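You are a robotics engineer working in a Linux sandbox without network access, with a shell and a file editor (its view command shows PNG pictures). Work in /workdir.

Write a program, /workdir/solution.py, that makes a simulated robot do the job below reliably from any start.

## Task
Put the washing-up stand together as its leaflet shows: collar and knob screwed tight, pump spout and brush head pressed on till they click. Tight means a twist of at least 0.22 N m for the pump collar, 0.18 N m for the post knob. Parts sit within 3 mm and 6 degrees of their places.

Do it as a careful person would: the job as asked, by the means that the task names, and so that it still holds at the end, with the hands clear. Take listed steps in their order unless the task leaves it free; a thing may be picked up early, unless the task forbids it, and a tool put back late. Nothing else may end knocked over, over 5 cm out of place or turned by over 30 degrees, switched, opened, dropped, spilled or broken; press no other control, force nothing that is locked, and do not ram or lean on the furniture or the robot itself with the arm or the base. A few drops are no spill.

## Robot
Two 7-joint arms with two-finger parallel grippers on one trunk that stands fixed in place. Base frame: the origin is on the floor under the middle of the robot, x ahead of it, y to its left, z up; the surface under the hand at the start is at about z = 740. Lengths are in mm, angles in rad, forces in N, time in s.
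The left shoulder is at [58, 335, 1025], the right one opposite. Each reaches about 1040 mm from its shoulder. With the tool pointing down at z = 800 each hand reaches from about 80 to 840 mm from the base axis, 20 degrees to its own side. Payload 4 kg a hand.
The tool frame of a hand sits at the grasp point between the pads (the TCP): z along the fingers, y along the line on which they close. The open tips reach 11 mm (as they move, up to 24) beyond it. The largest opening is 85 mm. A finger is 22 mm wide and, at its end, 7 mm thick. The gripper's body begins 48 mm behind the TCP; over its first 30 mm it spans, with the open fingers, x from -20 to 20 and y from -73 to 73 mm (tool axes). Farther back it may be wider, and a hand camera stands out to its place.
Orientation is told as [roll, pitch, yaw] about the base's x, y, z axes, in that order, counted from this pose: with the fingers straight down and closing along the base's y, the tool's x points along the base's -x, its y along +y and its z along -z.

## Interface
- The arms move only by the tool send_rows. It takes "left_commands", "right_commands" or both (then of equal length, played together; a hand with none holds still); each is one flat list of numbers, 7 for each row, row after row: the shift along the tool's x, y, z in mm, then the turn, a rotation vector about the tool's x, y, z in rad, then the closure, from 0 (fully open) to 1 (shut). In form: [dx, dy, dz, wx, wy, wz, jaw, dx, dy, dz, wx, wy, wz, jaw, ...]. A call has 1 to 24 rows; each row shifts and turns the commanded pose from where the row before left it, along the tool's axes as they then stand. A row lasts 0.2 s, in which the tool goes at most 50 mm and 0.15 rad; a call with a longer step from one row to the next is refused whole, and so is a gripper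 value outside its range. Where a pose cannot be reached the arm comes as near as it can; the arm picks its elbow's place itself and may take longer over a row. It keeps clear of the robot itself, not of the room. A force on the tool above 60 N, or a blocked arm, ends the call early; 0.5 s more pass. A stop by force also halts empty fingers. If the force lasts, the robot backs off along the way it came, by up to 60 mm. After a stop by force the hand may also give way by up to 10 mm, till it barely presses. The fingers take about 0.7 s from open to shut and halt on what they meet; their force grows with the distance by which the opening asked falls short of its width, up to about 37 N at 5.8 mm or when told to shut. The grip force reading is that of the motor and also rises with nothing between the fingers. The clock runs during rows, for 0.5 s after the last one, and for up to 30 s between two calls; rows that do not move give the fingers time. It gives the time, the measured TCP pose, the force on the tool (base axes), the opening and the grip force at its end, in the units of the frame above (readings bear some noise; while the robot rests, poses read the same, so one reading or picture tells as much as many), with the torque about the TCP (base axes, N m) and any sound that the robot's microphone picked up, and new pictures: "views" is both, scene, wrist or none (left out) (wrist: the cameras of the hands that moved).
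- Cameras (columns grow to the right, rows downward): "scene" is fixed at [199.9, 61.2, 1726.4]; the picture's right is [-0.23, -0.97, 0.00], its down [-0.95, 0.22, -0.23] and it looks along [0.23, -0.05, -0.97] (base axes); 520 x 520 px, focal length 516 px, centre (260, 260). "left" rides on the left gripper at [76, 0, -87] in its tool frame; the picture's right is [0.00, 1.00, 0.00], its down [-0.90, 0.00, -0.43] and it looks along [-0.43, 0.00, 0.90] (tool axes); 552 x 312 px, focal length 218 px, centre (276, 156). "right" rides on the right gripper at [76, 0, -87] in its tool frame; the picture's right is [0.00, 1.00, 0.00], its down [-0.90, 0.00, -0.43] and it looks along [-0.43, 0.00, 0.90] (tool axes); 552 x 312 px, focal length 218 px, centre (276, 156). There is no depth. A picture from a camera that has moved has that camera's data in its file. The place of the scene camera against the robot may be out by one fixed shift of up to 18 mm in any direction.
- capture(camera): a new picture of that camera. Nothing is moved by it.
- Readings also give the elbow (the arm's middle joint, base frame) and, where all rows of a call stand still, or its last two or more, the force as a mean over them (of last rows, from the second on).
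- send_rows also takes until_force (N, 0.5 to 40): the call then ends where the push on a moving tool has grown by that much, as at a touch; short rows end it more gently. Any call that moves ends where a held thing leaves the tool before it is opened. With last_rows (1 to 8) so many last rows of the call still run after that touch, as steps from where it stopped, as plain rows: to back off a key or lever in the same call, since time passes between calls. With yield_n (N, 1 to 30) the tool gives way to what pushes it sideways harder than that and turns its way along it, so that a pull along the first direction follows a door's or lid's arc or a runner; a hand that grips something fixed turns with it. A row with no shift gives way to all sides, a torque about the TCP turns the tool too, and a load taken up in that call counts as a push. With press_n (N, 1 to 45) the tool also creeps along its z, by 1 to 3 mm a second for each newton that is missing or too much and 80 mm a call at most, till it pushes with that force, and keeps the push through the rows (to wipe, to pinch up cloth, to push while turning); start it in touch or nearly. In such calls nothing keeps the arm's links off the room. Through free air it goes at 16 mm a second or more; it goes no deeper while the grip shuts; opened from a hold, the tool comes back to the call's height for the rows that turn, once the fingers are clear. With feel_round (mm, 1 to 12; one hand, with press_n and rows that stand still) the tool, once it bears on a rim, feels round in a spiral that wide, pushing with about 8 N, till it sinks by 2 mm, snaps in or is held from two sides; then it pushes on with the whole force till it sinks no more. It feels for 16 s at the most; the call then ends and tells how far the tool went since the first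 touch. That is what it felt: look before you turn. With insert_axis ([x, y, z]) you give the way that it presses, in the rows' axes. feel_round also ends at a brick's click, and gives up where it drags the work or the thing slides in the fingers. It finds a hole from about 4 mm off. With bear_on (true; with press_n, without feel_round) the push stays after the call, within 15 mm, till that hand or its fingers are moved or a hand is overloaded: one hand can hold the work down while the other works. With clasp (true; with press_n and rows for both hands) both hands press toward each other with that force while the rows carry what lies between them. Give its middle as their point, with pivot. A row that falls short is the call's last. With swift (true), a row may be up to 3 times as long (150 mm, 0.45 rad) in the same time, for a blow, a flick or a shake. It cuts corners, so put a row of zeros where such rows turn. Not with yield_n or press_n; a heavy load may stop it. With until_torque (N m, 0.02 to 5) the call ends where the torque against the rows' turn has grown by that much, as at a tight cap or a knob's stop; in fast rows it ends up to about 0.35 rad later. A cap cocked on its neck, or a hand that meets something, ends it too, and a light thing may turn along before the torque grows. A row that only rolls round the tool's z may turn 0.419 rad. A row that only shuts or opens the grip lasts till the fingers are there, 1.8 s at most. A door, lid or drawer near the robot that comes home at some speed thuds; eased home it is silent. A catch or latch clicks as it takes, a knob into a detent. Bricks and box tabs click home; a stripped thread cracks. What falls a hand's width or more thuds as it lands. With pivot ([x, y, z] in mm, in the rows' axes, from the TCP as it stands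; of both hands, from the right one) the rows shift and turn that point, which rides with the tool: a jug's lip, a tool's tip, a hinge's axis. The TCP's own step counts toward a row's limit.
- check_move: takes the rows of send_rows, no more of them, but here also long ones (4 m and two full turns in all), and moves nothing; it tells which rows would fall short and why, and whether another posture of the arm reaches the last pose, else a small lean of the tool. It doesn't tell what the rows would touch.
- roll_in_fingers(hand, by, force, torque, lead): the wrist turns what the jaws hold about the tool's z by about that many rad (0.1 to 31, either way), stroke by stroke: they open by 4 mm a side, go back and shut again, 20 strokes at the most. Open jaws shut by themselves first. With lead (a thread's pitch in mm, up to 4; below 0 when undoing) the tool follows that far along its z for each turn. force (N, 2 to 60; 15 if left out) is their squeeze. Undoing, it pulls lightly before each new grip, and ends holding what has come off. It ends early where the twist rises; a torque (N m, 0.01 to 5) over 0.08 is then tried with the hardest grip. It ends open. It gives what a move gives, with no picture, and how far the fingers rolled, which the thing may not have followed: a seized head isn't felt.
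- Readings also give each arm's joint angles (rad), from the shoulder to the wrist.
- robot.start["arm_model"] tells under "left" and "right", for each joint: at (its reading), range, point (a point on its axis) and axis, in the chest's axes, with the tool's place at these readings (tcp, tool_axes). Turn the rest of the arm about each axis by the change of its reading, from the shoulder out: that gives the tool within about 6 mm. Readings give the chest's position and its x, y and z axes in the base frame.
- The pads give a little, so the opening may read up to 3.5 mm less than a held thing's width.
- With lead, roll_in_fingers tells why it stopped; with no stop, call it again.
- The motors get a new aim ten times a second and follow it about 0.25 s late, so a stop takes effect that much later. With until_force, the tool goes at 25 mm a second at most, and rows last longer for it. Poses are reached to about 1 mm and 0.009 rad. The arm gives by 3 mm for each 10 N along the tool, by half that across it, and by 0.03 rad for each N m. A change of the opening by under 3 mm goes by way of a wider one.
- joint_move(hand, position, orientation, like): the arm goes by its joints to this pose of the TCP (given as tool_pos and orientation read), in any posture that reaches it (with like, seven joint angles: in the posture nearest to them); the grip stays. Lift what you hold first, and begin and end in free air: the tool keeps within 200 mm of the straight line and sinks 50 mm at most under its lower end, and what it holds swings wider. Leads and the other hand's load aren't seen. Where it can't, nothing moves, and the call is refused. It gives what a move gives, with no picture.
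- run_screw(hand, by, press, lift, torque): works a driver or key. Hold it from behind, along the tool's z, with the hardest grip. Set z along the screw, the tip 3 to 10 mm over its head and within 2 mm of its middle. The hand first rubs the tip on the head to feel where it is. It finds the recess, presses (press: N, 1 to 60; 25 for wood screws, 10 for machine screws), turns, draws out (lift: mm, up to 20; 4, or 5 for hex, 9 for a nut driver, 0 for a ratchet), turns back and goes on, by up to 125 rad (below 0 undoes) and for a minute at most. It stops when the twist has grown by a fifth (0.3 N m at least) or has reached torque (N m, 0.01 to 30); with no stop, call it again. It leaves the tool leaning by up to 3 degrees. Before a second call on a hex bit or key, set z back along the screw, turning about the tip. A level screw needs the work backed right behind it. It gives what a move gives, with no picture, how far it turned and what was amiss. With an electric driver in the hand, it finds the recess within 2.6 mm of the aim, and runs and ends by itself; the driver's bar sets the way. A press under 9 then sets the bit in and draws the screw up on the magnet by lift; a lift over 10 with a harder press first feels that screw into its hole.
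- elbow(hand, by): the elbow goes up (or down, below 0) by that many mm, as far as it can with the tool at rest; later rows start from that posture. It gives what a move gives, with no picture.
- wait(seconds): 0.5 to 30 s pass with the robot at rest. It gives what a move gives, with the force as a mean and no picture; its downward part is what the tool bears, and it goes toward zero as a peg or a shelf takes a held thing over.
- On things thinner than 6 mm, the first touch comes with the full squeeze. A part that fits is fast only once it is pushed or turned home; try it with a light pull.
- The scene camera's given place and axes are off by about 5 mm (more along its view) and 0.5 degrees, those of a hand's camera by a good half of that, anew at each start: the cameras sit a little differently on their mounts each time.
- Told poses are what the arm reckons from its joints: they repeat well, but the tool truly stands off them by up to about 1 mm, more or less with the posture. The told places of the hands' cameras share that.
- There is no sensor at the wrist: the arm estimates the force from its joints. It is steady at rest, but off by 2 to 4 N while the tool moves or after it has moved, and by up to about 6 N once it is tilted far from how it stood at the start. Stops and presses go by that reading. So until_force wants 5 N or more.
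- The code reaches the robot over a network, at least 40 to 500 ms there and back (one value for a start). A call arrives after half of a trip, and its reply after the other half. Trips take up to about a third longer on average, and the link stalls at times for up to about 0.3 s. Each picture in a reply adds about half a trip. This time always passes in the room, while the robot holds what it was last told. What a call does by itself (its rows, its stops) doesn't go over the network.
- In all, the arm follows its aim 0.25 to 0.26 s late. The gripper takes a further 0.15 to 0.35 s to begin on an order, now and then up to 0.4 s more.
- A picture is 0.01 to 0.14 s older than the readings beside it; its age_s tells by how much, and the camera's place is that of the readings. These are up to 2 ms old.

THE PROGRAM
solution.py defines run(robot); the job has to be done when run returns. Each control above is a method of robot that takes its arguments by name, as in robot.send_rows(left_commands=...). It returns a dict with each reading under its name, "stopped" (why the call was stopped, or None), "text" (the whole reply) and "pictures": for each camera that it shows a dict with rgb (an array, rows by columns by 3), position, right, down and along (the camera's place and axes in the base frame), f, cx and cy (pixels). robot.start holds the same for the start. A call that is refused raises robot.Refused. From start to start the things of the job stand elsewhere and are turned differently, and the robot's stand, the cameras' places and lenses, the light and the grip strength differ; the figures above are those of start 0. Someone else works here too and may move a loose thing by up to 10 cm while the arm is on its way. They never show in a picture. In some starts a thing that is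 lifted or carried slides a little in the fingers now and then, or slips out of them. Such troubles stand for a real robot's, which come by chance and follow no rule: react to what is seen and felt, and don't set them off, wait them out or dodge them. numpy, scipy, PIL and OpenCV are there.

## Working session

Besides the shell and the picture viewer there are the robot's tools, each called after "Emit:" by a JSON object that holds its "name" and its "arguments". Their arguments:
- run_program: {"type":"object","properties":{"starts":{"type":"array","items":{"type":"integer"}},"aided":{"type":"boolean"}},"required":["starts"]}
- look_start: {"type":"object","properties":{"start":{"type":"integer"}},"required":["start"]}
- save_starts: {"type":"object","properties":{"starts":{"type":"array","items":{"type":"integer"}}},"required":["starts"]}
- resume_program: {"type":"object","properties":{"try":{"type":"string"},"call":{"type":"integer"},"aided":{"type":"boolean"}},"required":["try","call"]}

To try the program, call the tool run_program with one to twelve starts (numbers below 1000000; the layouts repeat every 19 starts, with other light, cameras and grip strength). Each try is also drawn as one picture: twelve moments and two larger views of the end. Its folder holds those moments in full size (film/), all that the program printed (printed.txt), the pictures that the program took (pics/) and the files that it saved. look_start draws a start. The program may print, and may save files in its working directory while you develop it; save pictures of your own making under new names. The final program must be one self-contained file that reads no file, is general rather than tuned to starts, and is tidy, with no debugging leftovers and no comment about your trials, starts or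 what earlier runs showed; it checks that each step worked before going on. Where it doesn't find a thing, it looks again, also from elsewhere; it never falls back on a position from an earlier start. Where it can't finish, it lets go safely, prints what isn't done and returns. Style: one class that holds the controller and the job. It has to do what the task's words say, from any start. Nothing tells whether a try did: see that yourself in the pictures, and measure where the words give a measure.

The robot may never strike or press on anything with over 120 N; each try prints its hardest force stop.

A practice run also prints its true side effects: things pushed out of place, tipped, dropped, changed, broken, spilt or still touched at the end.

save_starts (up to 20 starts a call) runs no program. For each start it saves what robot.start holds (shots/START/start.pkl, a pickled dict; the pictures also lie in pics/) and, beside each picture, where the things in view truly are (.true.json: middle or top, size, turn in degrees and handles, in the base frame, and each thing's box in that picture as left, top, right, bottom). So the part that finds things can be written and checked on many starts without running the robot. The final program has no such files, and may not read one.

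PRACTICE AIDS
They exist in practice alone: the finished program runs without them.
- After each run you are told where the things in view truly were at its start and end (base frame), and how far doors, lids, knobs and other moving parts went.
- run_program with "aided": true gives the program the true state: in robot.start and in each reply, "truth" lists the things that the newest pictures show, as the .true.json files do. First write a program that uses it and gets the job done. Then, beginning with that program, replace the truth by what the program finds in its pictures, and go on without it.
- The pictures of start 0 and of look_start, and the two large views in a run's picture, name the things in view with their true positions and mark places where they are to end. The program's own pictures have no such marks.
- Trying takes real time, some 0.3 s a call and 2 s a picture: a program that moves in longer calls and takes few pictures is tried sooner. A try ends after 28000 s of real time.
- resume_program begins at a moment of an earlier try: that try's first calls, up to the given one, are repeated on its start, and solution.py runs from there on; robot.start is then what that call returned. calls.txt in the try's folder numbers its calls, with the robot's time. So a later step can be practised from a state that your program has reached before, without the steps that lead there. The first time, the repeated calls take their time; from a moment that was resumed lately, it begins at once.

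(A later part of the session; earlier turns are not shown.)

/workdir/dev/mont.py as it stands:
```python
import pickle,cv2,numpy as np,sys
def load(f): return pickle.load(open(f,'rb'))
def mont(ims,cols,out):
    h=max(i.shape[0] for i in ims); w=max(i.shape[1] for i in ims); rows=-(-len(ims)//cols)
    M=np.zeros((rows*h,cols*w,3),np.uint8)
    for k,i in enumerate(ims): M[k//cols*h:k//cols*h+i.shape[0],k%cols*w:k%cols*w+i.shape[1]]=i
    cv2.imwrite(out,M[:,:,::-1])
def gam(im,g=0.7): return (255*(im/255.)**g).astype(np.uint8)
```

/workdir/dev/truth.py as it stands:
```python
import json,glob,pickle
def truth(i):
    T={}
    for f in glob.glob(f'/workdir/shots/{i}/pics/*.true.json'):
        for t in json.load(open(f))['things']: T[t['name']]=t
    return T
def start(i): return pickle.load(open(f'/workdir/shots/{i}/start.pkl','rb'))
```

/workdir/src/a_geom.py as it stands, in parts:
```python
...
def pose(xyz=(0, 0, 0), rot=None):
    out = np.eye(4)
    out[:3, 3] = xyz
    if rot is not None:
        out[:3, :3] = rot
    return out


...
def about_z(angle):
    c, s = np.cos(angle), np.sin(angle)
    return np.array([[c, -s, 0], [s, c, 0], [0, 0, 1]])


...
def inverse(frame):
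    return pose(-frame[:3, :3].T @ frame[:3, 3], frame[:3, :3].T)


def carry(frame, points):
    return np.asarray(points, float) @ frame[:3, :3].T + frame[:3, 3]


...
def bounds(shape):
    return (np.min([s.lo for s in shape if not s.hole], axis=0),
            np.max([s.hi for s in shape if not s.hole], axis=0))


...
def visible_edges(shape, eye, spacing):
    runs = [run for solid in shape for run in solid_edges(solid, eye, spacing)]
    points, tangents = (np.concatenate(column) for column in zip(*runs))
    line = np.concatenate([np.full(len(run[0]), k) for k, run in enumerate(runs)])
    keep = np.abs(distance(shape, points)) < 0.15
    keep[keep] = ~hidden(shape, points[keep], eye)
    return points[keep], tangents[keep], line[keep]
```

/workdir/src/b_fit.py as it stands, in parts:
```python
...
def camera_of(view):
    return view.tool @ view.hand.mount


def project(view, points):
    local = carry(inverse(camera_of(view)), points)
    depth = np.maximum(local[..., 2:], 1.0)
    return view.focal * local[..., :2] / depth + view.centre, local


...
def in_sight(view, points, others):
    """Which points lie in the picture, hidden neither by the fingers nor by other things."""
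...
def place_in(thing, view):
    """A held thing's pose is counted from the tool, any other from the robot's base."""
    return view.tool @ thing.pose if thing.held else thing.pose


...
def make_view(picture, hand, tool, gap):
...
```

Emit:
{"name": "run_program", "arguments": {"starts": [19,20,22,23,24,25,26,27,28], "aided": true}}

```text
start 19: the program ran to its end; ended at 90 s after 42 calls; force stops 0; side effects: none; picture: runs/011_start19/film.png
truly, at the start (base frame, mm): stand base middle [516.0, 54.0, 753.0], turned -90.0 degrees; soap flask middle [506.0, 309.0, 787.0], turned 169.0 degrees; pump insert middle [516.0, -165.0, 798.0], turned -91.0 degrees; sponge grid middle [385.0, 175.0, 748.0], turned -154.0 degrees; brush pot middle [626.0, -131.0, 761.0], turned 124.0 degrees; brush handle middle [644.0, -211.0, 801.0], turned -10.0 degrees; square post middle [515.0, -221.0, 867.0], turned -91.0 degrees; cloth bar middle [411.0, -69.0, 753.0], turned -97.0 degrees; pump collar middle [622.0, 328.0, 748.0], turned -6.0 degrees; pump spout middle [391.0, 299.0, 752.0], turned 85.0 degrees; brush head middle [337.0, -44.0, 758.0], turned 32.0 degrees; post knob middle [661.0, -44.0, 749.0], turned -98.0 degrees; packing block middle [516.0, -193.0, 775.0], turned -91.0 degrees; link piece middle [645.0, -295.0, 747.0], turned -90.0 degrees
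truly, at the end (base frame, mm): stand base middle [516.0, 54.0, 753.0], turned -90.0 degrees; soap flask middle [506.0, 309.0, 787.0], turned 169.0 degrees; pump insert middle [516.0, -165.0, 798.0], turned -91.0 degrees; sponge grid middle [385.0, 175.0, 748.0], turned -154.0 degrees; brush pot middle [626.0, -131.0, 761.0], turned 124.0 degrees; brush handle middle [644.0, -211.0, 801.0], turned -10.0 degrees; square post middle [515.0, -221.0, 867.0], turned -91.0 degrees; cloth bar middle [411.0, -69.0, 753.0], turned -97.0 degrees; pump collar middle [622.0, 328.0, 748.0], turned -6.0 degrees; pump spout middle [391.0, 299.0, 752.0], turned 85.0 degrees; brush head middle [337.0, -44.0, 758.0], turned 32.0 degrees; post knob middle [661.0, -44.0, 749.0], turned -98.0 degrees; packing block middle [516.0, -193.0, 775.0], turned -91.0 degrees

start 20: the program ran to its end; ended at 86 s after 44 calls; force stops 0; side effects: none; picture: runs/011_start20/film.png
truly, at the start (base frame, mm): stand base middle [466.0, 72.0, 753.0], turned 81.0 degrees; soap flask middle [622.0, 311.0, 787.0], turned 6.0 degrees; pump insert middle [546.0, -123.0, 798.0], turned -102.0 degrees; sponge grid middle [329.0, 111.0, 748.0], turned 9.0 degrees; brush pot middle [423.0, -137.0, 761.0], turned 129.0 degrees; brush handle middle [316.0, -300.0, 801.0], turned 153.0 degrees; square post middle [535.0, -178.0, 867.0], turned -102.0 degrees; cloth bar middle [320.0, -84.0, 753.0], turned 106.0 degrees; pump collar middle [307.0, 330.0, 748.0], turned 41.0 degrees; pump spout middle [435.0, 349.0, 752.0], turned -89.0 degrees; brush head middle [409.0, -241.0, 758.0], turned 46.0 degrees; post knob middle [238.0, -175.0, 749.0], turned -158.0 degrees; packing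 block middle [541.0, -151.0, 775.0], turned -102.0 degrees; link piece middle [545.0, -295.0, 747.0], turned -90.0 degrees; stand leaflet middle [751.0, 8.0, 873.0], turned -105.0 degrees; power block middle [615.0, -297.0, 751.0], turned -90.0 degrees
truly, at the end (base frame, mm): stand base middle [466.0, 72.0, 753.0], turned 81.0 degrees; soap flask middle [622.0, 311.0, 787.0], turned 6.0 degrees; sponge grid middle [329.0, 111.0, 748.0], turned 9.0 degrees; brush pot middle [423.0, -137.0, 761.0], turned 129.0 degrees; brush handle middle [316.0, -300.0, 801.0], turned 153.0 degrees; square post middle [535.0, -178.0, 867.0], turned -102.0 degrees; cloth bar middle [320.0, -84.0, 753.0], turned 106.0 degrees; pump collar middle [307.0, 330.0, 748.0], turned 41.0 degrees; pump spout middle [435.0, 349.0, 752.0], turned -89.0 degrees; brush head middle [409.0, -241.0, 758.0], turned 46.0 degrees; post knob middle [238.0, -175.0, 749.0], turned -158.0 degrees; packing block middle [541.0, -151.0, 775.0], turned -102.0 degrees; link piece middle [545.0, -295.0, 747.0], turned -90.0 degrees; stand leaflet middle [751.0, 8.0, 873.0], turned -105.0 degrees; power block middle [615.0, -297.0, 751.0], turned -90.0 degrees

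start 22: the program ran to its end; ended at 86 s after 42 calls; force stops 0; side effects: none; picture: runs/011_start22/film.png
truly, at the start (base frame, mm): stand base middle [512.0, 57.0, 753.0], turned -93.0 degrees; soap flask middle [635.0, 155.0, 787.0], turned 19.0 degrees; pump insert middle [655.0, -129.0, 798.0], turned -70.0 degrees; sponge grid middle [453.0, 330.0, 748.0], turned -78.0 degrees; brush pot middle [527.0, -323.0, 761.0], turned -57.0 degrees; brush handle middle [374.0, -255.0, 801.0], turned -25.0 degrees; square post middle [674.0, -181.0, 867.0], turned -70.0 degrees; cloth bar middle [378.0, 99.0, 753.0], turned -112.0 degrees; pump collar middle [620.0, -33.0, 748.0], turned -62.0 degrees; pump spout middle [576.0, 305.0, 752.0], turned -137.0 degrees; brush head middle [445.0, -178.0, 758.0], turned 57.0 degrees; post knob middle [363.0, 262.0, 749.0], turned -24.0 degrees; stand leaflet middle [828.0, 149.0, 873.0], turned -77.0 degrees
truly, at the end (base frame, mm): stand base middle [512.0, 57.0, 753.0], turned -93.0 degrees; soap flask middle [635.0, 155.0, 787.0], turned 19.0 degrees; pump insert middle [655.0, -129.0, 798.0], turned -70.0 degrees; sponge grid middle [453.0, 330.0, 748.0], turned -78.0 degrees; brush pot middle [527.0, -323.0, 761.0], turned -57.0 degrees; brush handle middle [374.0, -255.0, 801.0], turned -25.0 degrees; square post middle [674.0, -181.0, 867.0], turned -70.0 degrees; cloth bar middle [378.0, 99.0, 753.0], turned -112.0 degrees; pump collar middle [620.0, -33.0, 748.0], turned -62.0 degrees; pump spout middle [576.0, 305.0, 752.0], turned -137.0 degrees; brush head middle [445.0, -178.0, 758.0], turned 57.0 degrees; post knob middle [363.0, 262.0, 749.0], turned -24.0 degrees;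 packing block middle [665.0, -155.0, 775.0], turned -70.0 degrees

start 23: the program ran to its end; ended at 82 s after 42 calls; force stops 0; side effects: none; picture: runs/011_start23/film.png
truly, at the start (base frame, mm): stand base middle [535.0, 35.0, 753.0], turned -90.0 degrees; soap flask middle [491.0, 292.0, 787.0], turned -112.0 degrees; pump insert middle [527.0, -135.0, 798.0], turned -100.0 degrees; sponge grid middle [361.0, 259.0, 748.0], turned 92.0 degrees; brush pot middle [405.0, -278.0, 761.0], turned 44.0 degrees; brush handle middle [489.0, -293.0, 801.0], turned -71.0 degrees; square post middle [517.0, -191.0, 867.0], turned -100.0 degrees; cloth bar middle [380.0, -38.0, 753.0], turned 46.0 degrees; pump collar middle [645.0, 90.0, 748.0], turned -32.0 degrees; pump spout middle [620.0, 270.0, 752.0], turned 127.0 degrees; brush head middle [416.0, 104.0, 758.0], turned -24.0 degrees; post knob middle [414.0, -173.0, 749.0], turned -75.0 degrees; packing block middle [522.0, -163.0, 775.0], turned -100.0 degrees; stand leaflet middle [836.0, 79.0, 873.0], turned -75.0 degrees
truly, at the end (base frame, mm): stand base middle [535.0, 35.0, 753.0], turned -90.0 degrees; soap flask middle [491.0, 292.0, 787.0], turned -112.0 degrees; pump insert middle [527.0, -135.0, 798.0], turned -100.0 degrees; sponge grid middle [361.0, 259.0, 748.0], turned 92.0 degrees; brush pot middle [405.0, -278.0, 761.0], turned 44.0 degrees; brush handle middle [489.0, -293.0, 801.0], turned -71.0 degrees; square post middle [517.0, -191.0, 867.0], turned -100.0 degrees; cloth bar middle [380.0, -38.0, 753.0], turned 46.0 degrees; pump collar middle [645.0, 90.0, 748.0], turned -32.0 degrees; pump spout middle [620.0, 270.0, 752.0], turned 127.0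 degrees; brush head middle [416.0, 104.0, 758.0], turned -24.0 degrees; post knob middle [414.0, -173.0, 749.0], turned -75.0 degrees; packing block middle [522.0, -163.0, 775.0], turned -100.0 degrees

start 24: the program ran to its end; ended at 87 s after 43 calls; force stops 0; side effects: none; picture: runs/011_start24/film.png
truly, at the start (base frame, mm): stand base middle [540.0, 38.0, 753.0], turned -91.0 degrees; soap flask middle [611.0, 289.0, 787.0], turned 168.0 degrees; pump insert middle [527.0, -157.0, 798.0], turned -103.0 degrees; sponge grid middle [357.0, 193.0, 748.0], turned 103.0 degrees; brush pot middle [663.0, 20.0, 761.0], turned 85.0 degrees; brush handle middle [387.0, -13.0, 801.0], turned -18.0 degrees; square post middle [514.0, -212.0, 867.0], turned -103.0 degrees; cloth bar middle [376.0, -176.0, 753.0], turned 90.0 degrees; pump collar middle [660.0, 182.0, 748.0], turned 73.0 degrees; pump spout middle [387.0, 92.0, 752.0], turned 85.0 degrees; brush head middle [645.0, -176.0, 758.0], turned 123.0 degrees; post knob middle [466.0, 324.0, 749.0], turned 164.0 degrees; packing block middle [520.0, -185.0, 775.0], turned -103.0 degrees
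truly, at the end (base frame, mm): stand base middle [540.0, 38.0, 753.0], turned -91.0 degrees; soap flask middle [611.0, 289.0, 787.0], turned 168.0 degrees; pump insert middle [527.0, -157.0, 798.0], turned -103.0 degrees; sponge grid middle [357.0, 193.0, 748.0], turned 103.0 degrees; brush pot middle [663.0, 20.0, 761.0], turned 85.0 degrees; brush handle middle [387.0, -13.0, 801.0], turned -18.0 degrees; square post middle [514.0, -212.0, 867.0], turned -103.0 degrees; cloth bar middle [376.0, -176.0, 753.0], turned 90.0 degrees; pump collar middle [660.0, 182.0, 748.0], turned 73.0 degrees; pump spout middle [387.0, 92.0, 752.0], turned 85.0 degrees; brush head middle [645.0, -176.0, 758.0], turned 123.0 degrees; post knob middle [466.0, 324.0, 749.0], turned 164.0 degrees; packing block middle [520.0, -185.0, 775.0], turned -103.0 degrees

start 25: the program ran to its end; ended at 87 s after 42 calls; force stops 0; side effects: none; picture: runs/011_start25/film.png
truly, at the start (base frame, mm): stand base middle [431.0, 43.0, 753.0], turned -92.0 degrees; soap flask middle [553.0, 339.0, 787.0], turned 87.0 degrees; pump insert middle [524.0, -129.0, 750.0], turned -60.0 degrees; sponge grid middle [395.0, 342.0, 748.0], turned 151.0 degrees; brush pot middle [342.0, -203.0, 761.0], turned -71.0 degrees; brush handle middle [554.0, 97.0, 801.0], turned 77.0 degrees; square post middle [474.0, -237.0, 867.0], turned -101.0 degrees; cloth bar middle [262.0, -192.0, 753.0], turned 95.0 degrees; pump collar middle [315.0, 136.0, 748.0], turned 171.0 degrees; pump spout middle [346.0, 218.0, 752.0], turned -6.0 degrees; brush head middle [301.0, 52.0, 758.0], turned 30.0 degrees; post knob middle [432.0, 249.0, 749.0], turned -172.0 degrees; packing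 block middle [479.0, -210.0, 775.0], turned -101.0 degrees; link piece middle [545.0, -295.0, 747.0], turned -90.0 degrees; stand leaflet middle [715.0, 41.0, 873.0], turned -93.0 degrees; power block middle [615.0, -297.0, 751.0], turned -90.0 degrees
truly, at the end (base frame, mm): stand base middle [431.0, 43.0, 753.0], turned -92.0 degrees; soap flask middle [553.0, 339.0, 787.0], turned 87.0 degrees; pump insert middle [524.0, -129.0, 750.0], turned -60.0 degrees; sponge grid middle [395.0, 342.0, 748.0], turned 151.0 degrees; brush pot middle [342.0, -203.0, 761.0], turned -71.0 degrees; brush handle middle [554.0, 97.0, 801.0], turned 77.0 degrees; square post middle [474.0, -237.0, 867.0], turned -101.0 degrees; cloth bar middle [262.0, -192.0, 753.0], turned 95.0 degrees; pump collar middle [315.0, 136.0, 748.0], turned 171.0 degrees; pump spout middle [346.0, 218.0, 752.0], turned -6.0 degrees; brush head middle [301.0, 52.0, 758.0], turned 30.0 degrees; post knob middle [432.0, 249.0, 749.0], turned -172.0 degrees; packing block middle [479.0, -210.0, 775.0], turned -101.0 degrees; stand leaflet middle [715.0, 41.0, 873.0], turned -93.0 degrees; link piece middle [545.0, -295.0, 747.0], turned -90.0 degrees; power block middle [615.0, -297.0, 751.0], turned -90.0 degrees

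start 26: the program ran to its end; ended at 94 s after 46 calls; force stops 0; side effects: none; picture: runs/011_start26/film.png
truly, at the start (base frame, mm): stand base middle [427.0, 79.0, 753.0], turned -88.0 degrees; soap flask middle [563.0, 63.0, 787.0], turned -161.0 degrees; pump insert middle [548.0, -72.0, 750.0], turned -21.0 degrees; sponge grid middle [548.0, 319.0, 748.0], turned -88.0 degrees; brush pot middle [316.0, -87.0, 761.0], turned 157.0 degrees; brush handle middle [324.0, 60.0, 801.0], turned -120.0 degrees; square post middle [495.0, -148.0, 867.0], turned -108.0 degrees; cloth bar middle [368.0, 299.0, 753.0], turned -93.0 degrees; pump collar middle [280.0, 210.0, 748.0], turned 91.0 degrees; pump spout middle [285.0, 118.0, 752.0], turned 100.0 degrees; brush head middle [397.0, -320.0, 758.0], turned -153.0 degrees; post knob middle [293.0, -175.0, 749.0], turned -33.0 degrees; packing block middle [504.0, -121.0, 775.0], turned -108.0 degrees; link piece middle [545.0, -295.0, 747.0], turned -90.0 degrees; stand leaflet middle [734.0, 56.0, 873.0], turned -97.0 degrees; power block middle [615.0, -297.0, 751.0], turned -90.0 degrees
truly, at the end (base frame, mm): stand base middle [427.0, 79.0, 753.0], turned -88.0 degrees; soap flask middle [563.0, 63.0, 787.0], turned -161.0 degrees; pump insert middle [548.0, -72.0, 750.0], turned -21.0 degrees; sponge grid middle [548.0, 319.0, 748.0], turned -88.0 degrees; brush pot middle [316.0, -87.0, 761.0], turned 157.0 degrees; brush handle middle [324.0, 60.0, 801.0], turned -120.0 degrees; square post middle [495.0, -148.0, 867.0], turned -108.0 degrees; cloth bar middle [368.0, 299.0, 753.0], turned -93.0 degrees; pump collar middle [280.0, 210.0, 748.0], turned 91.0 degrees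; pump spout middle [285.0, 118.0, 752.0], turned 100.0 degrees; brush head middle [397.0, -320.0, 758.0], turned -153.0 degrees; post knob middle [293.0, -175.0, 749.0], turned -33.0 degrees; packing block middle [504.0, -121.0, 775.0], turned -108.0 degrees; stand leaflet middle [734.0, 56.0, 873.0], turned -97.0 degrees; link piece middle [545.0, -295.0, 747.0], turned -90.0 degrees

start 27: the program ran to its end; ended at 99 s after 42 calls; force stops 0; side effects: none; picture: runs/011_start27/film.png
truly, at the start (base frame, mm): stand base middle [422.0, 124.0, 753.0], turned -91.0 degrees; soap flask middle [548.0, 79.0, 787.0], turned 131.0 degrees; pump insert middle [563.0, -98.0, 798.0], turned -87.0 degrees; sponge grid middle [300.0, 340.0, 748.0], turned -132.0 degrees; brush pot middle [278.0, 120.0, 761.0], turned -34.0 degrees; brush handle middle [370.0, -141.0, 801.0], turned 107.0 degrees; square post middle [565.0, -154.0, 867.0], turned -87.0 degrees; cloth bar middle [280.0, -94.0, 753.0], turned 62.0 degrees; pump collar middle [561.0, 253.0, 748.0], turned 172.0 degrees; pump spout middle [550.0, 314.0, 752.0], turned -106.0 degrees; brush head middle [443.0, -194.0, 758.0], turned 104.0 degrees; post knob middle [271.0, 227.0, 749.0], turned 104.0 degrees; packing block middle [564.0, -126.0, 775.0], turned -87.0 degrees; link piece middle [545.0, -245.0, 747.0], turned -90.0 degrees; stand leaflet middle [732.0, 78.0, 873.0], turned -98.0 degrees; power block middle [615.0, -247.0, 751.0], turned -90.0 degrees
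truly, at the end (base frame, mm): stand base middle [422.0, 124.0, 753.0], turned -91.0 degrees; soap flask middle [548.0, 79.0, 787.0], turned 131.0 degrees; sponge grid middle [300.0, 340.0, 748.0], turned -132.0 degrees; brush pot middle [278.0, 120.0, 761.0], turned -34.0 degrees; brush handle middle [370.0, -141.0, 801.0], turned 107.0 degrees; square post middle [565.0, -154.0, 867.0], turned -87.0 degrees; cloth bar middle [280.0, -94.0, 753.0], turned 62.0 degrees; pump collar middle [561.0, 253.0, 748.0], turned 172.0 degrees; pump spout middle [550.0, 314.0, 752.0], turned -106.0 degrees; brush head middle [443.0, -194.0, 758.0], turned 104.0 degrees; post knob middle [271.0, 227.0, 749.0], turned 104.0 degrees; packing block middle [564.0, -126.0, 775.0], turned -87.0 degrees; link piece middle [545.0, -245.0, 747.0], turned -90.0 degrees; stand leaflet middle [732.0, 78.0, 873.0], turned -98.0 degrees; power block middle [615.0, -247.0, 751.0], turned -90.0 degrees

start 28: the program ran to its end; ended at 86 s after 45 calls; force stops 0; side effects: none; picture: runs/011_start28/film.png
truly, at the start (base frame, mm): stand base middle [467.0, 109.0, 753.0], turned -89.0 degrees; soap flask middle [322.0, 260.0, 787.0], turned -107.0 degrees; pump insert middle [493.0, -85.0, 798.0], turned -89.0 degrees; sponge grid middle [623.0, 116.0, 748.0], turned -150.0 degrees; brush pot middle [334.0, -113.0, 761.0], turned 73.0 degrees; brush handle middle [286.0, -194.0, 801.0], turned 20.0 degrees; square post middle [494.0, -141.0, 867.0], turned -89.0 degrees; cloth bar middle [370.0, 35.0, 753.0], turned -90.0 degrees; pump collar middle [532.0, 319.0, 748.0], turned -131.0 degrees; pump spout middle [329.0, 142.0, 752.0], turned -4.0 degrees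; brush head middle [373.0, -188.0, 758.0], turned 16.0 degrees; post knob middle [295.0, 21.0, 749.0], turned 43.0 degrees; packing block middle [494.0, -113.0, 775.0], turned -89.0 degrees; link piece middle [595.0, -245.0, 747.0], turned -90.0 degrees; power block middle [665.0, -247.0, 751.0], turned -90.0 degrees
truly, at the end (base frame, mm): stand base middle [467.0, 109.0, 753.0], turned -89.0 degrees; soap flask middle [322.0, 260.0, 787.0], turned -107.0 degrees; pump insert middle [493.0, -85.0, 798.0], turned -89.0 degrees; sponge grid middle [623.0, 116.0, 748.0], turned -150.0 degrees; brush pot middle [334.0, -113.0, 761.0], turned 73.0 degrees; brush handle middle [286.0, -194.0, 801.0], turned 20.0 degrees; square post middle [494.0, -141.0, 867.0], turned -89.0 degrees; cloth bar middle [370.0, 35.0, 753.0], turned -90.0 degrees; pump collar middle [532.0, 319.0, 748.0], turned -131.0 degrees; pump spout middle [329.0, 142.0, 752.0], turned -4.0 degrees; brush head middle [373.0, -188.0, 758.0], turned 16.0 degrees; post knob middle [295.0, 21.0, 749.0], turned 43.0 degrees; packing block middle [494.0, -113.0, 775.0], turned -89.0 degrees
```

```bash
cd /workdir && python3 -c "
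import sys; sys.path.insert(0,'dev')
from mont import *
import glob
fs=sorted(glob.glob('runs/010_start21/v*.pkl'))
print(len(fs))
mont([load(f)['pic']['rgb'] for f in fs],3,'pics/m.png')
"
```

```text
14
```

View /workdir/pics/m.png

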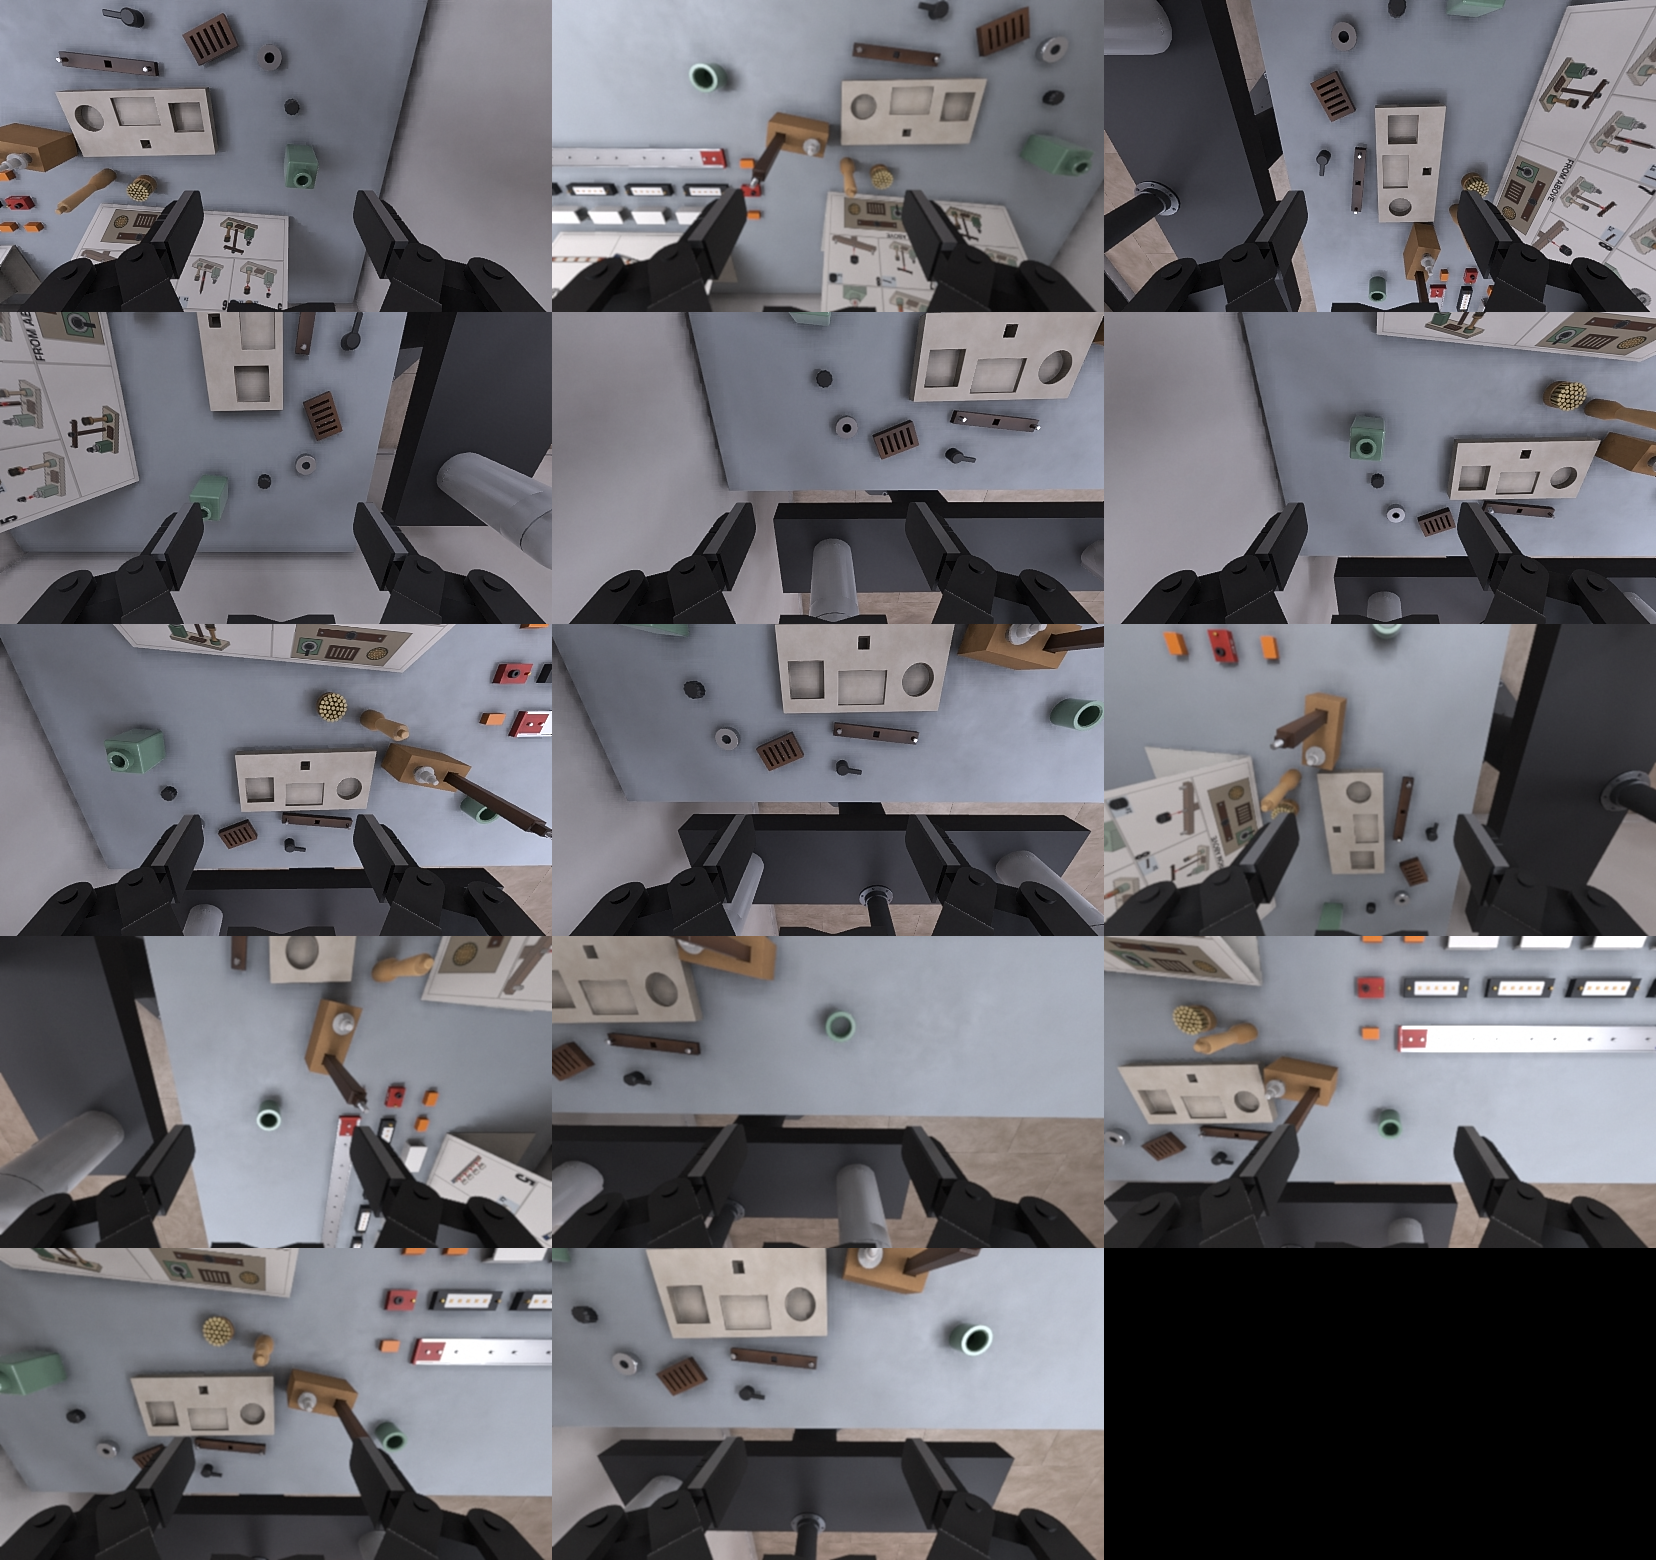

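Emit:
{"name": "run_program", "arguments": {"starts": [29,30,31,32,33,34,35,36,37], "aided": true}}

```text
start 29: the program ran to its end; ended at 96 s after 43 calls; force stops 0; side effects: none; picture: runs/012_start29/film.png
truly, at the start (base frame, mm): stand base middle [450.0, 55.0, 753.0], turned -88.0 degrees; soap flask middle [246.0, 15.0, 787.0], turned 78.0 degrees; pump insert middle [466.0, -195.0, 798.0], turned -95.0 degrees; sponge grid middle [257.0, 146.0, 748.0], turned -88.0 degrees; brush pot middle [331.0, 76.0, 761.0], turned 141.0 degrees; brush handle middle [295.0, -250.0, 801.0], turned 25.0 degrees; square post middle [462.0, -251.0, 867.0], turned -95.0 degrees; cloth bar middle [316.0, -135.0, 753.0], turned 13.0 degrees; pump collar middle [591.0, 299.0, 748.0], turned -70.0 degrees; pump spout middle [433.0, 269.0, 752.0], turned -144.0 degrees; brush head middle [430.0, -324.0, 758.0], turned 107.0 degrees; post knob middle [401.0, 343.0, 749.0], turned -63.0 degrees; packing block middle [464.0, -223.0, 775.0], turned -95.0 degrees; stand leaflet middle [701.0, -29.0, 873.0], turned -85.0 degrees; link piece middle [545.0, -295.0, 747.0], turned -90.0 degrees; power block middle [615.0, -297.0, 751.0], turned -90.0 degrees
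truly, at the end (base frame, mm): stand base middle [450.0, 55.0, 753.0], turned -88.0 degrees; soap flask middle [246.0, 15.0, 787.0], turned 78.0 degrees; pump insert middle [466.0, -195.0, 798.0], turned -95.0 degrees; sponge grid middle [257.0, 146.0, 748.0], turned -88.0 degrees; brush pot middle [331.0, 76.0, 761.0], turned 141.0 degrees; brush handle middle [295.0, -250.0, 801.0], turned 25.0 degrees; square post middle [462.0, -251.0, 867.0], turned -95.0 degrees; cloth bar middle [316.0, -135.0, 753.0], turned 13.0 degrees; pump collar middle [591.0, 299.0, 748.0], turned -70.0 degrees; pump spout middle [433.0, 269.0, 752.0], turned -144.0 degrees; brush head middle [430.0, -324.0, 758.0], turned 107.0 degrees; post knob middle [401.0, 343.0, 749.0], turned -63.0 degrees; packing block middle [464.0, -223.0, 775.0], turned -95.0 degrees; stand leaflet middle [701.0, -29.0, 873.0], turned -85.0 degrees; link piece middle [545.0, -295.0, 747.0], turned -90.0 degrees; power block middle [615.0, -297.0, 751.0], turned -90.0 degrees

start 30: the program ran to its end; ended at 90 s after 44 calls; force stops 0; side effects: none; picture: runs/012_start30/film.png
truly, at the start (base frame, mm): stand base middle [610.0, 74.0, 753.0], turned -90.0 degrees; soap flask middle [501.0, 262.0, 787.0], turned -14.0 degrees; pump insert middle [610.0, -125.0, 798.0], turned -112.0 degrees; sponge grid middle [363.0, 31.0, 748.0], turned -45.0 degrees; brush pot middle [451.0, -54.0, 761.0], turned 90.0 degrees; brush handle middle [337.0, -138.0, 801.0], turned -87.0 degrees; square post middle [589.0, -177.0, 867.0], turned -112.0 degrees; cloth bar middle [502.0, 76.0, 753.0], turned -104.0 degrees; pump collar middle [406.0, 335.0, 748.0], turned 134.0 degrees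; pump spout middle [381.0, 206.0, 752.0], turned -153.0 degrees; brush head middle [409.0, -141.0, 758.0], turned -52.0 degrees; post knob middle [515.0, -64.0, 749.0], turned 15.0 degrees; packing block middle [599.0, -151.0, 775.0], turned -112.0 degrees; link piece middle [645.0, -295.0, 747.0], turned -90.0 degrees; power block middle [715.0, -297.0, 751.0], turned -90.0 degrees
truly, at the end (base frame, mm): stand base middle [610.0, 74.0, 753.0], turned -90.0 degrees; soap flask middle [501.0, 262.0, 787.0], turned -14.0 degrees; pump insert middle [610.0, -125.0, 798.0], turned -112.0 degrees; sponge grid middle [363.0, 31.0, 748.0], turned -45.0 degrees; brush pot middle [451.0, -54.0, 761.0], turned 90.0 degrees; brush handle middle [337.0, -138.0, 801.0], turned -87.0 degrees; square post middle [589.0, -177.0, 867.0], turned -112.0 degrees; cloth bar middle [502.0, 76.0, 753.0], turned -104.0 degrees; pump collar middle [406.0, 335.0, 748.0], turned 134.0 degrees; pump spout middle [381.0, 206.0, 752.0], turned -153.0 degrees; brush head middle [409.0, -141.0, 758.0], turned -52.0 degrees; post knob middle [515.0, -64.0, 749.0], turned 15.0 degrees; packing block middle [599.0, -151.0, 775.0], turned -112.0 degrees

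start 31: the program ran to its end; ended at 89 s after 43 calls; force stops 0; side effects: none; picture: runs/012_start31/film.png
truly, at the start (base frame, mm): stand base middle [528.0, 56.0, 753.0], turned -91.0 degrees; soap flask middle [654.0, -2.0, 787.0], turned -78.0 degrees; pump insert middle [636.0, -101.0, 798.0], turned -73.0 degrees; sponge grid middle [413.0, 139.0, 748.0], turned -79.0 degrees; brush pot middle [431.0, -125.0, 761.0], turned 83.0 degrees; brush handle middle [413.0, -257.0, 801.0], turned -75.0 degrees; square post middle [653.0, -155.0, 867.0], turned -73.0 degrees; cloth bar middle [379.0, -24.0, 753.0], turned -137.0 degrees; pump collar middle [647.0, 152.0, 748.0], turned -151.0 degrees; pump spout middle [335.0, 247.0, 752.0], turned -129.0 degrees; brush head middle [496.0, -193.0, 758.0], turned 75.0 degrees; post knob middle [494.0, -117.0, 749.0], turned 50.0 degrees; packing block middle [645.0, -128.0, 775.0], turned -73.0 degrees; stand leaflet middle [826.0, 86.0, 873.0], turned -88.0 degrees; link piece middle [645.0, -295.0, 747.0], turned -90.0 degrees
truly, at the end (base frame, mm): stand base middle [528.0, 56.0, 753.0], turned -91.0 degrees; soap flask middle [654.0, -2.0, 787.0], turned -78.0 degrees; sponge grid middle [413.0, 139.0, 748.0], turned -79.0 degrees; brush pot middle [431.0, -125.0, 761.0], turned 83.0 degrees; brush handle middle [413.0, -257.0, 801.0], turned -75.0 degrees; cloth bar middle [379.0, -24.0, 753.0], turned -137.0 degrees; pump collar middle [647.0, 152.0, 748.0], turned -151.0 degrees; pump spout middle [335.0, 247.0, 752.0], turned -129.0 degrees; brush head middle [496.0, -193.0, 758.0], turned 75.0 degrees; post knob middle [494.0, -117.0, 749.0], turned 50.0 degrees

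start 32: the program ran to its end; ended at 89 s after 42 calls; force stops 0; side effects: none; picture: runs/012_start32/film.png
truly, at the start (base frame, mm): stand base middle [566.0, 133.0, 753.0], turned -86.0 degrees; soap flask middle [567.0, 349.0, 787.0], turned -1.0 degrees; pump insert middle [482.0, -32.0, 750.0], turned -105.0 degrees; sponge grid middle [301.0, 252.0, 748.0], turned 83.0 degrees; brush pot middle [445.0, -107.0, 761.0], turned 149.0 degrees; brush handle middle [452.0, -176.0, 801.0], turned -144.0 degrees; square post middle [549.0, -131.0, 867.0], turned -95.0 degrees; cloth bar middle [334.0, 33.0, 753.0], turned -120.0 degrees; pump collar middle [387.0, 180.0, 748.0], turned -167.0 degrees; pump spout middle [464.0, 486.0, 752.0], turned -34.0 degrees; brush head middle [299.0, -85.0, 758.0], turned -4.0 degrees; post knob middle [311.0, 345.0, 749.0], turned -179.0 degrees; packing block middle [551.0, -103.0, 775.0], turned -95.0 degrees
truly, at the end (base frame, mm): stand base middle [566.0, 133.0, 753.0], turned -86.0 degrees; soap flask middle [567.0, 349.0, 787.0], turned -1.0 degrees; pump insert middle [482.0, -32.0, 750.0], turned -105.0 degrees; sponge grid middle [301.0, 252.0, 748.0], turned 83.0 degrees; brush pot middle [445.0, -107.0, 761.0], turned 149.0 degrees; brush handle middle [452.0, -176.0, 801.0], turned -144.0 degrees; cloth bar middle [334.0, 33.0, 753.0], turned -120.0 degrees; pump collar middle [387.0, 180.0, 748.0], turned -167.0 degrees; pump spout middle [464.0, 486.0, 752.0], turned -34.0 degrees; brush head middle [299.0, -85.0, 758.0], turned -4.0 degrees; post knob middle [311.0, 345.0, 749.0], turned -179.0 degrees; packing block middle [551.0, -103.0, 775.0], turned -95.0 degrees

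start 33: the program ran to its end; ended at 99 s after 43 calls; force stops 0; side effects: none; picture: runs/012_start33/film.png
truly, at the start (base frame, mm): stand base middle [575.0, 33.0, 753.0], turned 92.0 degrees; soap flask middle [510.0, 282.0, 787.0], turned 105.0 degrees; pump insert middle [560.0, -150.0, 798.0], turned -77.0 degrees; sponge grid middle [368.0, 91.0, 748.0], turned -86.0 degrees; brush pot middle [470.0, -234.0, 761.0], turned 40.0 degrees; brush handle middle [460.0, -126.0, 801.0], turned -172.0 degrees; square post middle [572.0, -204.0, 867.0], turned -77.0 degrees; cloth bar middle [450.0, 46.0, 753.0], turned -83.0 degrees; pump collar middle [667.0, 316.0, 748.0], turned 56.0 degrees; pump spout middle [372.0, 209.0, 752.0], turned -141.0 degrees; brush head middle [475.0, -310.0, 758.0], turned 170.0 degrees; post knob middle [345.0, -119.0, 749.0], turned -78.0 degrees; packing block middle [566.0, -177.0, 775.0], turned -77.0 degrees
truly, at the end (base frame, mm): stand base middle [575.0, 33.0, 753.0], turned 92.0 degrees; soap flask middle [510.0, 282.0, 787.0], turned 105.0 degrees; sponge grid middle [368.0, 91.0, 748.0], turned -86.0 degrees; brush pot middle [470.0, -234.0, 761.0], turned 40.0 degrees; brush handle middle [460.0, -126.0, 801.0], turned -172.0 degrees; square post middle [572.0, -204.0, 867.0], turned -77.0 degrees; cloth bar middle [450.0, 46.0, 753.0], turned -83.0 degrees; pump collar middle [667.0, 316.0, 748.0], turned 56.0 degrees; pump spout middle [372.0, 209.0, 752.0], turned -141.0 degrees; brush head middle [475.0, -310.0, 758.0], turned 170.0 degrees; post knob middle [345.0, -119.0, 749.0], turned -78.0 degrees; packing block middle [566.0, -177.0, 775.0], turned -77.0 degrees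; stand leaflet middle [778.0, 6.0, 873.0], turned -86.0 degrees

start 34: the program ran to its end; ended at 85 s after 45 calls; force stops 0; side effects: none; picture: runs/012_start34/film.png
truly, at the start (base frame, mm): stand base middle [478.0, 54.0, 753.0], turned 79.0 degrees; soap flask middle [531.0, 344.0, 787.0], turned -114.0 degrees; pump insert middle [570.0, -153.0, 798.0], turned -88.0 degrees; sponge grid middle [457.0, -163.0, 748.0], turned 107.0 degrees; brush pot middle [304.0, -40.0, 761.0], turned 154.0 degrees; brush handle middle [390.0, -281.0, 801.0], turned -127.0 degrees; square post middle [572.0, -209.0, 867.0], turned -88.0 degrees; cloth bar middle [365.0, -20.0, 753.0], turned -90.0 degrees; pump collar middle [311.0, 161.0, 748.0], turned 49.0 degrees; pump spout middle [466.0, 246.0, 752.0], turned -65.0 degrees; brush head middle [368.0, -213.0, 758.0], turned -57.0 degrees; post knob middle [280.0, -132.0, 749.0], turned -40.0 degrees; packing block middle [571.0, -181.0, 775.0], turned -88.0 degrees; link piece middle [595.0, -295.0, 747.0], turned -90.0 degrees
truly, at the end (base frame, mm): stand base middle [478.0, 54.0, 753.0], turned 79.0 degrees; soap flask middle [531.0, 344.0, 787.0], turned -114.0 degrees; pump insert middle [570.0, -153.0, 798.0], turned -88.0 degrees; sponge grid middle [457.0, -163.0, 748.0], turned 107.0 degrees; brush pot middle [304.0, -40.0, 761.0], turned 154.0 degrees; brush handle middle [390.0, -281.0, 801.0], turned -127.0 degrees; square post middle [572.0, -209.0, 867.0], turned -88.0 degrees; cloth bar middle [365.0, -20.0, 753.0], turned -90.0 degrees; pump collar middle [311.0, 161.0, 748.0], turned 49.0 degrees; pump spout middle [466.0, 246.0, 752.0], turned -65.0 degrees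; brush head middle [368.0, -213.0, 758.0], turned -57.0 degrees; post knob middle [280.0, -132.0, 749.0], turned -40.0 degrees; packing block middle [571.0, -181.0, 775.0], turned -88.0 degrees; stand leaflet middle [773.0, -8.0, 873.0], turned -83.0 degrees; link piece middle [595.0, -295.0, 747.0], turned -90.0 degrees

start 35: the program ran to its end; ended at 104 s after 43 calls; force stops 0; side effects: none; picture: runs/012_start35/film.png
truly, at the start (base frame, mm): stand base middle [520.0, 29.0, 753.0], turned -63.0 degrees; soap flask middle [578.0, 246.0, 787.0], turned -132.0 degrees; pump insert middle [605.0, -172.0, 798.0], turned -82.0 degrees; sponge grid middle [311.0, 131.0, 748.0], turned -91.0 degrees; brush pot middle [311.0, -178.0, 761.0], turned -89.0 degrees; brush handle middle [346.0, -263.0, 801.0], turned -31.0 degrees; square post middle [613.0, -227.0, 867.0], turned -82.0 degrees; cloth bar middle [314.0, -11.0, 753.0], turned -60.0 degrees; pump collar middle [479.0, 251.0, 748.0], turned -132.0 degrees; pump spout middle [305.0, 227.0, 752.0], turned 25.0 degrees; brush head middle [526.0, -180.0, 758.0], turned -127.0 degrees; post knob middle [413.0, 265.0, 749.0], turned -77.0 degrees; packing block middle [609.0, -200.0, 775.0], turned -82.0 degrees; link piece middle [595.0, -295.0, 747.0], turned -90.0 degrees; stand leaflet middle [767.0, -1.0, 873.0], turned -90.0 degrees; power block middle [665.0, -297.0, 751.0], turned -90.0 degrees
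truly, at the end (base frame, mm): stand base middle [520.0, 29.0, 753.0], turned -63.0 degrees; soap flask middle [578.0, 246.0, 787.0], turned -132.0 degrees; pump insert middle [605.0, -172.0, 798.0], turned -82.0 degrees; sponge grid middle [311.0, 131.0, 748.0], turned -91.0 degrees; brush pot middle [311.0, -178.0, 761.0], turned -89.0 degrees; brush handle middle [346.0, -263.0, 801.0], turned -31.0 degrees; square post middle [613.0, -227.0, 867.0], turned -82.0 degrees; cloth bar middle [314.0, -11.0, 753.0], turned -60.0 degrees; pump collar middle [479.0, 251.0, 748.0], turned -132.0 degrees; pump spout middle [305.0, 227.0, 752.0], turned 25.0 degrees; brush head middle [526.0, -180.0, 758.0], turned -127.0 degrees; post knob middle [413.0, 265.0, 749.0], turned -77.0 degrees; packing block middle [609.0, -200.0, 775.0], turned -82.0 degrees; stand leaflet middle [767.0, -1.0, 873.0], turned -90.0 degrees

start 36: the program ran to its end; ended at 109 s after 47 calls; force stops 0; side effects: none; picture: runs/012_start36/film.png
truly, at the start (base frame, mm): stand base middle [471.0, 112.0, 753.0], turned -89.0 degrees; soap flask middle [491.0, 427.0, 787.0], turned 75.0 degrees; pump insert middle [499.0, -155.0, 798.0], turned -73.0 degrees; sponge grid middle [329.0, 178.0, 748.0], turned 35.0 degrees; brush pot middle [612.0, 103.0, 761.0], turned -12.0 degrees; brush handle middle [414.0, -302.0, 801.0], turned -56.0 degrees; square post middle [516.0, -208.0, 867.0], turned -73.0 degrees; cloth bar middle [324.0, -138.0, 753.0], turned -84.0 degrees; pump collar middle [477.0, 308.0, 748.0], turned -72.0 degrees; pump spout middle [610.0, 218.0, 752.0], turned -29.0 degrees; brush head middle [391.0, -208.0, 758.0], turned 141.0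 degrees; post knob middle [361.0, 62.0, 749.0], turned 156.0 degrees; packing block middle [507.0, -181.0, 775.0], turned -73.0 degrees; link piece middle [595.0, -245.0, 747.0], turned -90.0 degrees; power block middle [665.0, -247.0, 751.0], turned -90.0 degrees; stand leaflet middle [773.0, 29.0, 873.0], turned -84.0 degrees
truly, at the end (base frame, mm): stand base middle [471.0, 112.0, 753.0], turned -89.0 degrees; soap flask middle [491.0, 427.0, 787.0], turned 75.0 degrees; pump insert middle [499.0, -155.0, 798.0], turned -73.0 degrees; sponge grid middle [329.0, 178.0, 748.0], turned 35.0 degrees; brush pot middle [612.0, 103.0, 761.0], turned -12.0 degrees; brush handle middle [414.0, -302.0, 801.0], turned -56.0 degrees; square post middle [516.0, -208.0, 867.0], turned -73.0 degrees; cloth bar middle [324.0, -138.0, 753.0], turned -84.0 degrees; pump collar middle [477.0, 308.0, 748.0], turned -72.0 degrees; pump spout middle [610.0, 218.0, 752.0], turned -29.0 degrees; brush head middle [391.0, -208.0, 758.0], turned 141.0 degrees; post knob middle [361.0, 62.0, 749.0], turned 156.0 degrees; packing block middle [507.0, -181.0, 775.0], turned -73.0 degrees; stand leaflet middle [773.0, 29.0, 873.0], turned -84.0 degrees

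start 37: the program ran to its end; ended at 80 s after 42 calls; force stops 0; side effects: none; picture: runs/012_start37/film.png
truly, at the start (base frame, mm): stand base middle [429.0, 60.0, 753.0], turned -93.0 degrees; soap flask middle [551.0, 77.0, 787.0], turned 122.0 degrees; pump insert middle [528.0, -130.0, 750.0], turned 176.0 degrees; sponge grid middle [332.0, 267.0, 748.0], turned -21.0 degrees; brush pot middle [321.0, -275.0, 761.0], turned 157.0 degrees; brush handle middle [604.0, -238.0, 801.0], turned -108.0 degrees; square post middle [461.0, -262.0, 867.0], turned -80.0 degrees; cloth bar middle [325.0, -8.0, 753.0], turned -83.0 degrees; pump collar middle [288.0, 156.0, 748.0], turned -39.0 degrees; pump spout middle [538.0, 340.0, 752.0], turned 124.0 degrees; brush head middle [356.0, -155.0, 758.0], turned 124.0 degrees; post knob middle [371.0, 343.0, 749.0], turned 156.0 degrees; packing block middle [455.0, -234.0, 775.0], turned -80.0 degrees; stand leaflet middle [706.0, 31.0, 873.0], turned -88.0 degrees; link piece middle [545.0, -295.0, 747.0], turned -90.0 degrees
truly, at the end (base frame, mm): stand base middle [429.0, 60.0, 753.0], turned -93.0 degrees; soap flask middle [551.0, 77.0, 787.0], turned 122.0 degrees; pump insert middle [528.0, -130.0, 750.0], turned 176.0 degrees; sponge grid middle [332.0, 267.0, 748.0], turned -21.0 degrees; brush pot middle [321.0, -275.0, 761.0], turned 157.0 degrees; brush handle middle [604.0, -238.0, 801.0], turned -108.0 degrees; square post middle [461.0, -262.0, 867.0], turned -80.0 degrees; cloth bar middle [325.0, -8.0, 753.0], turned -83.0 degrees; pump collar middle [288.0, 156.0, 748.0], turned -39.0 degrees; pump spout middle [538.0, 340.0, 752.0], turned 124.0 degrees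; brush head middle [356.0, -155.0, 758.0], turned 124.0 degrees; post knob middle [371.0, 343.0, 749.0], turned 156.0 degrees; packing block middle [455.0, -234.0, 775.0], turned -80.0 degrees; stand leaflet middle [706.0, 31.0, 873.0], turned -88.0 degrees; link piece middle [545.0, -295.0, 747.0], turned -90.0 degrees; power block middle [615.0, -297.0, 751.0], turned -90.0 degrees
```

```bash
cd /workdir
cat > dev/off.py <<'E'
import sys,glob,pickle,os,time
sys.path.insert(0,'/workdir/dev')
for f in sorted(glob.glob('/workdir/src/*.py')): exec(compile(open(f).read(),f,'exec'))
from mont import load,mont,gam
from truth import truth
np.set_printoptions(precision=2, suppress=True, linewidth=220)
TN = {'base':'stand base','block':'packing block','leaflet':'stand leaflet','flask':'soap flask','grid':'sponge grid','pot':'brush pot','insert':'pump insert','handle':'brush handle','collar':'pump collar','spout':'pump spout','head':'brush head','post':'square post','bar':'cloth bar','knob':'post knob'}
SURVEYS={int(d.split('start')[1]):d for d in glob.glob('/workdir/runs/01[012]_start*')}
def load_views(d,idx=None,own_mount=False):
    hands={}; vs=[]
    fs=sorted(glob.glob(d+'/v*.pkl')) if idx is None else [f'{d}/v{i:03d}.pkl' for i in idx]
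    for f in fs:
        r=load(f)
        h=Record(name=r['hand'],mount=r['mount'].copy()) if own_mount else hands.setdefault(r['hand'],Record(name=r['hand'],mount=r['mount'].copy()))
        v=make_view(r['pic'],h,r['tool'],r['gap']); v.rec=r; vs.append(v)
    return vs,hands
def true_pose(name,T,P):
    t=T[TN[name]]; c=np.array(t.get('middle') or t.get('centre'),float); yaw=np.radians(t.get('turn',t.get('turned',t.get('yaw',0))))
    lo,hi=bounds(P[name].shape); R=about_z(yaw)
    if name=='spout': c=c+12*np.array([-np.sin(yaw),np.cos(yaw),0])
    return pose(c-R@[0,0,hi[2]/2],R)
def draw(v,things,others=(),s=2,g=0.8,crop=None):
    im=cv2.resize(gam(v.rgb,g),None,fx=s,fy=s,interpolation=cv2.INTER_CUBIC)
    for t in things:
        if t.pose is None: continue
        fr=place_in(t,v); eye=carry(inverse(fr),camera_of(v)[:3,3])
        m,_,_=visible_edges(t.shape,eye,2.5*max(np.linalg.norm(eye),60)/v.focal)
        if not len(m): continue
        w=carry(fr,m); w=w[in_sight(v,w,[o for o in others if o.name!=t.name])]
        for p in project(v,w)[0]: cv2.circle(im,tuple(int(x) for x in np.round(((p+.5)*s-.5)*16)),12,(255,0,0),-1,cv2.LINE_AA,4)
    if crop is not None: im=im[crop[1]*s:crop[3]*s,crop[0]*s:crop[2]*s]
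    return im
E
python3 -c "
exec(open('dev/off.py').read())
r=load('runs/011_start25/v013.pkl')
for k in ('pump insert','stand leaflet','stand base'): print(r['T'][k])
print(truth(6)['pump insert'])
"
```

```text
Traceback (most recent call last):
  File "<string>", line 2, in <module>
    exec(open('dev/off.py').read())
    ~~~~^^^^^^^^^^^^^^^^^^^^^^^^^^^
  File "<string>", line 3, in <module>
    r=load('runs/011_start25/v013.pkl')
    
  File "/workdir/src/f_job.py", line 4
    def sweep(self, hand):
IndentationError: unexpected indent
```

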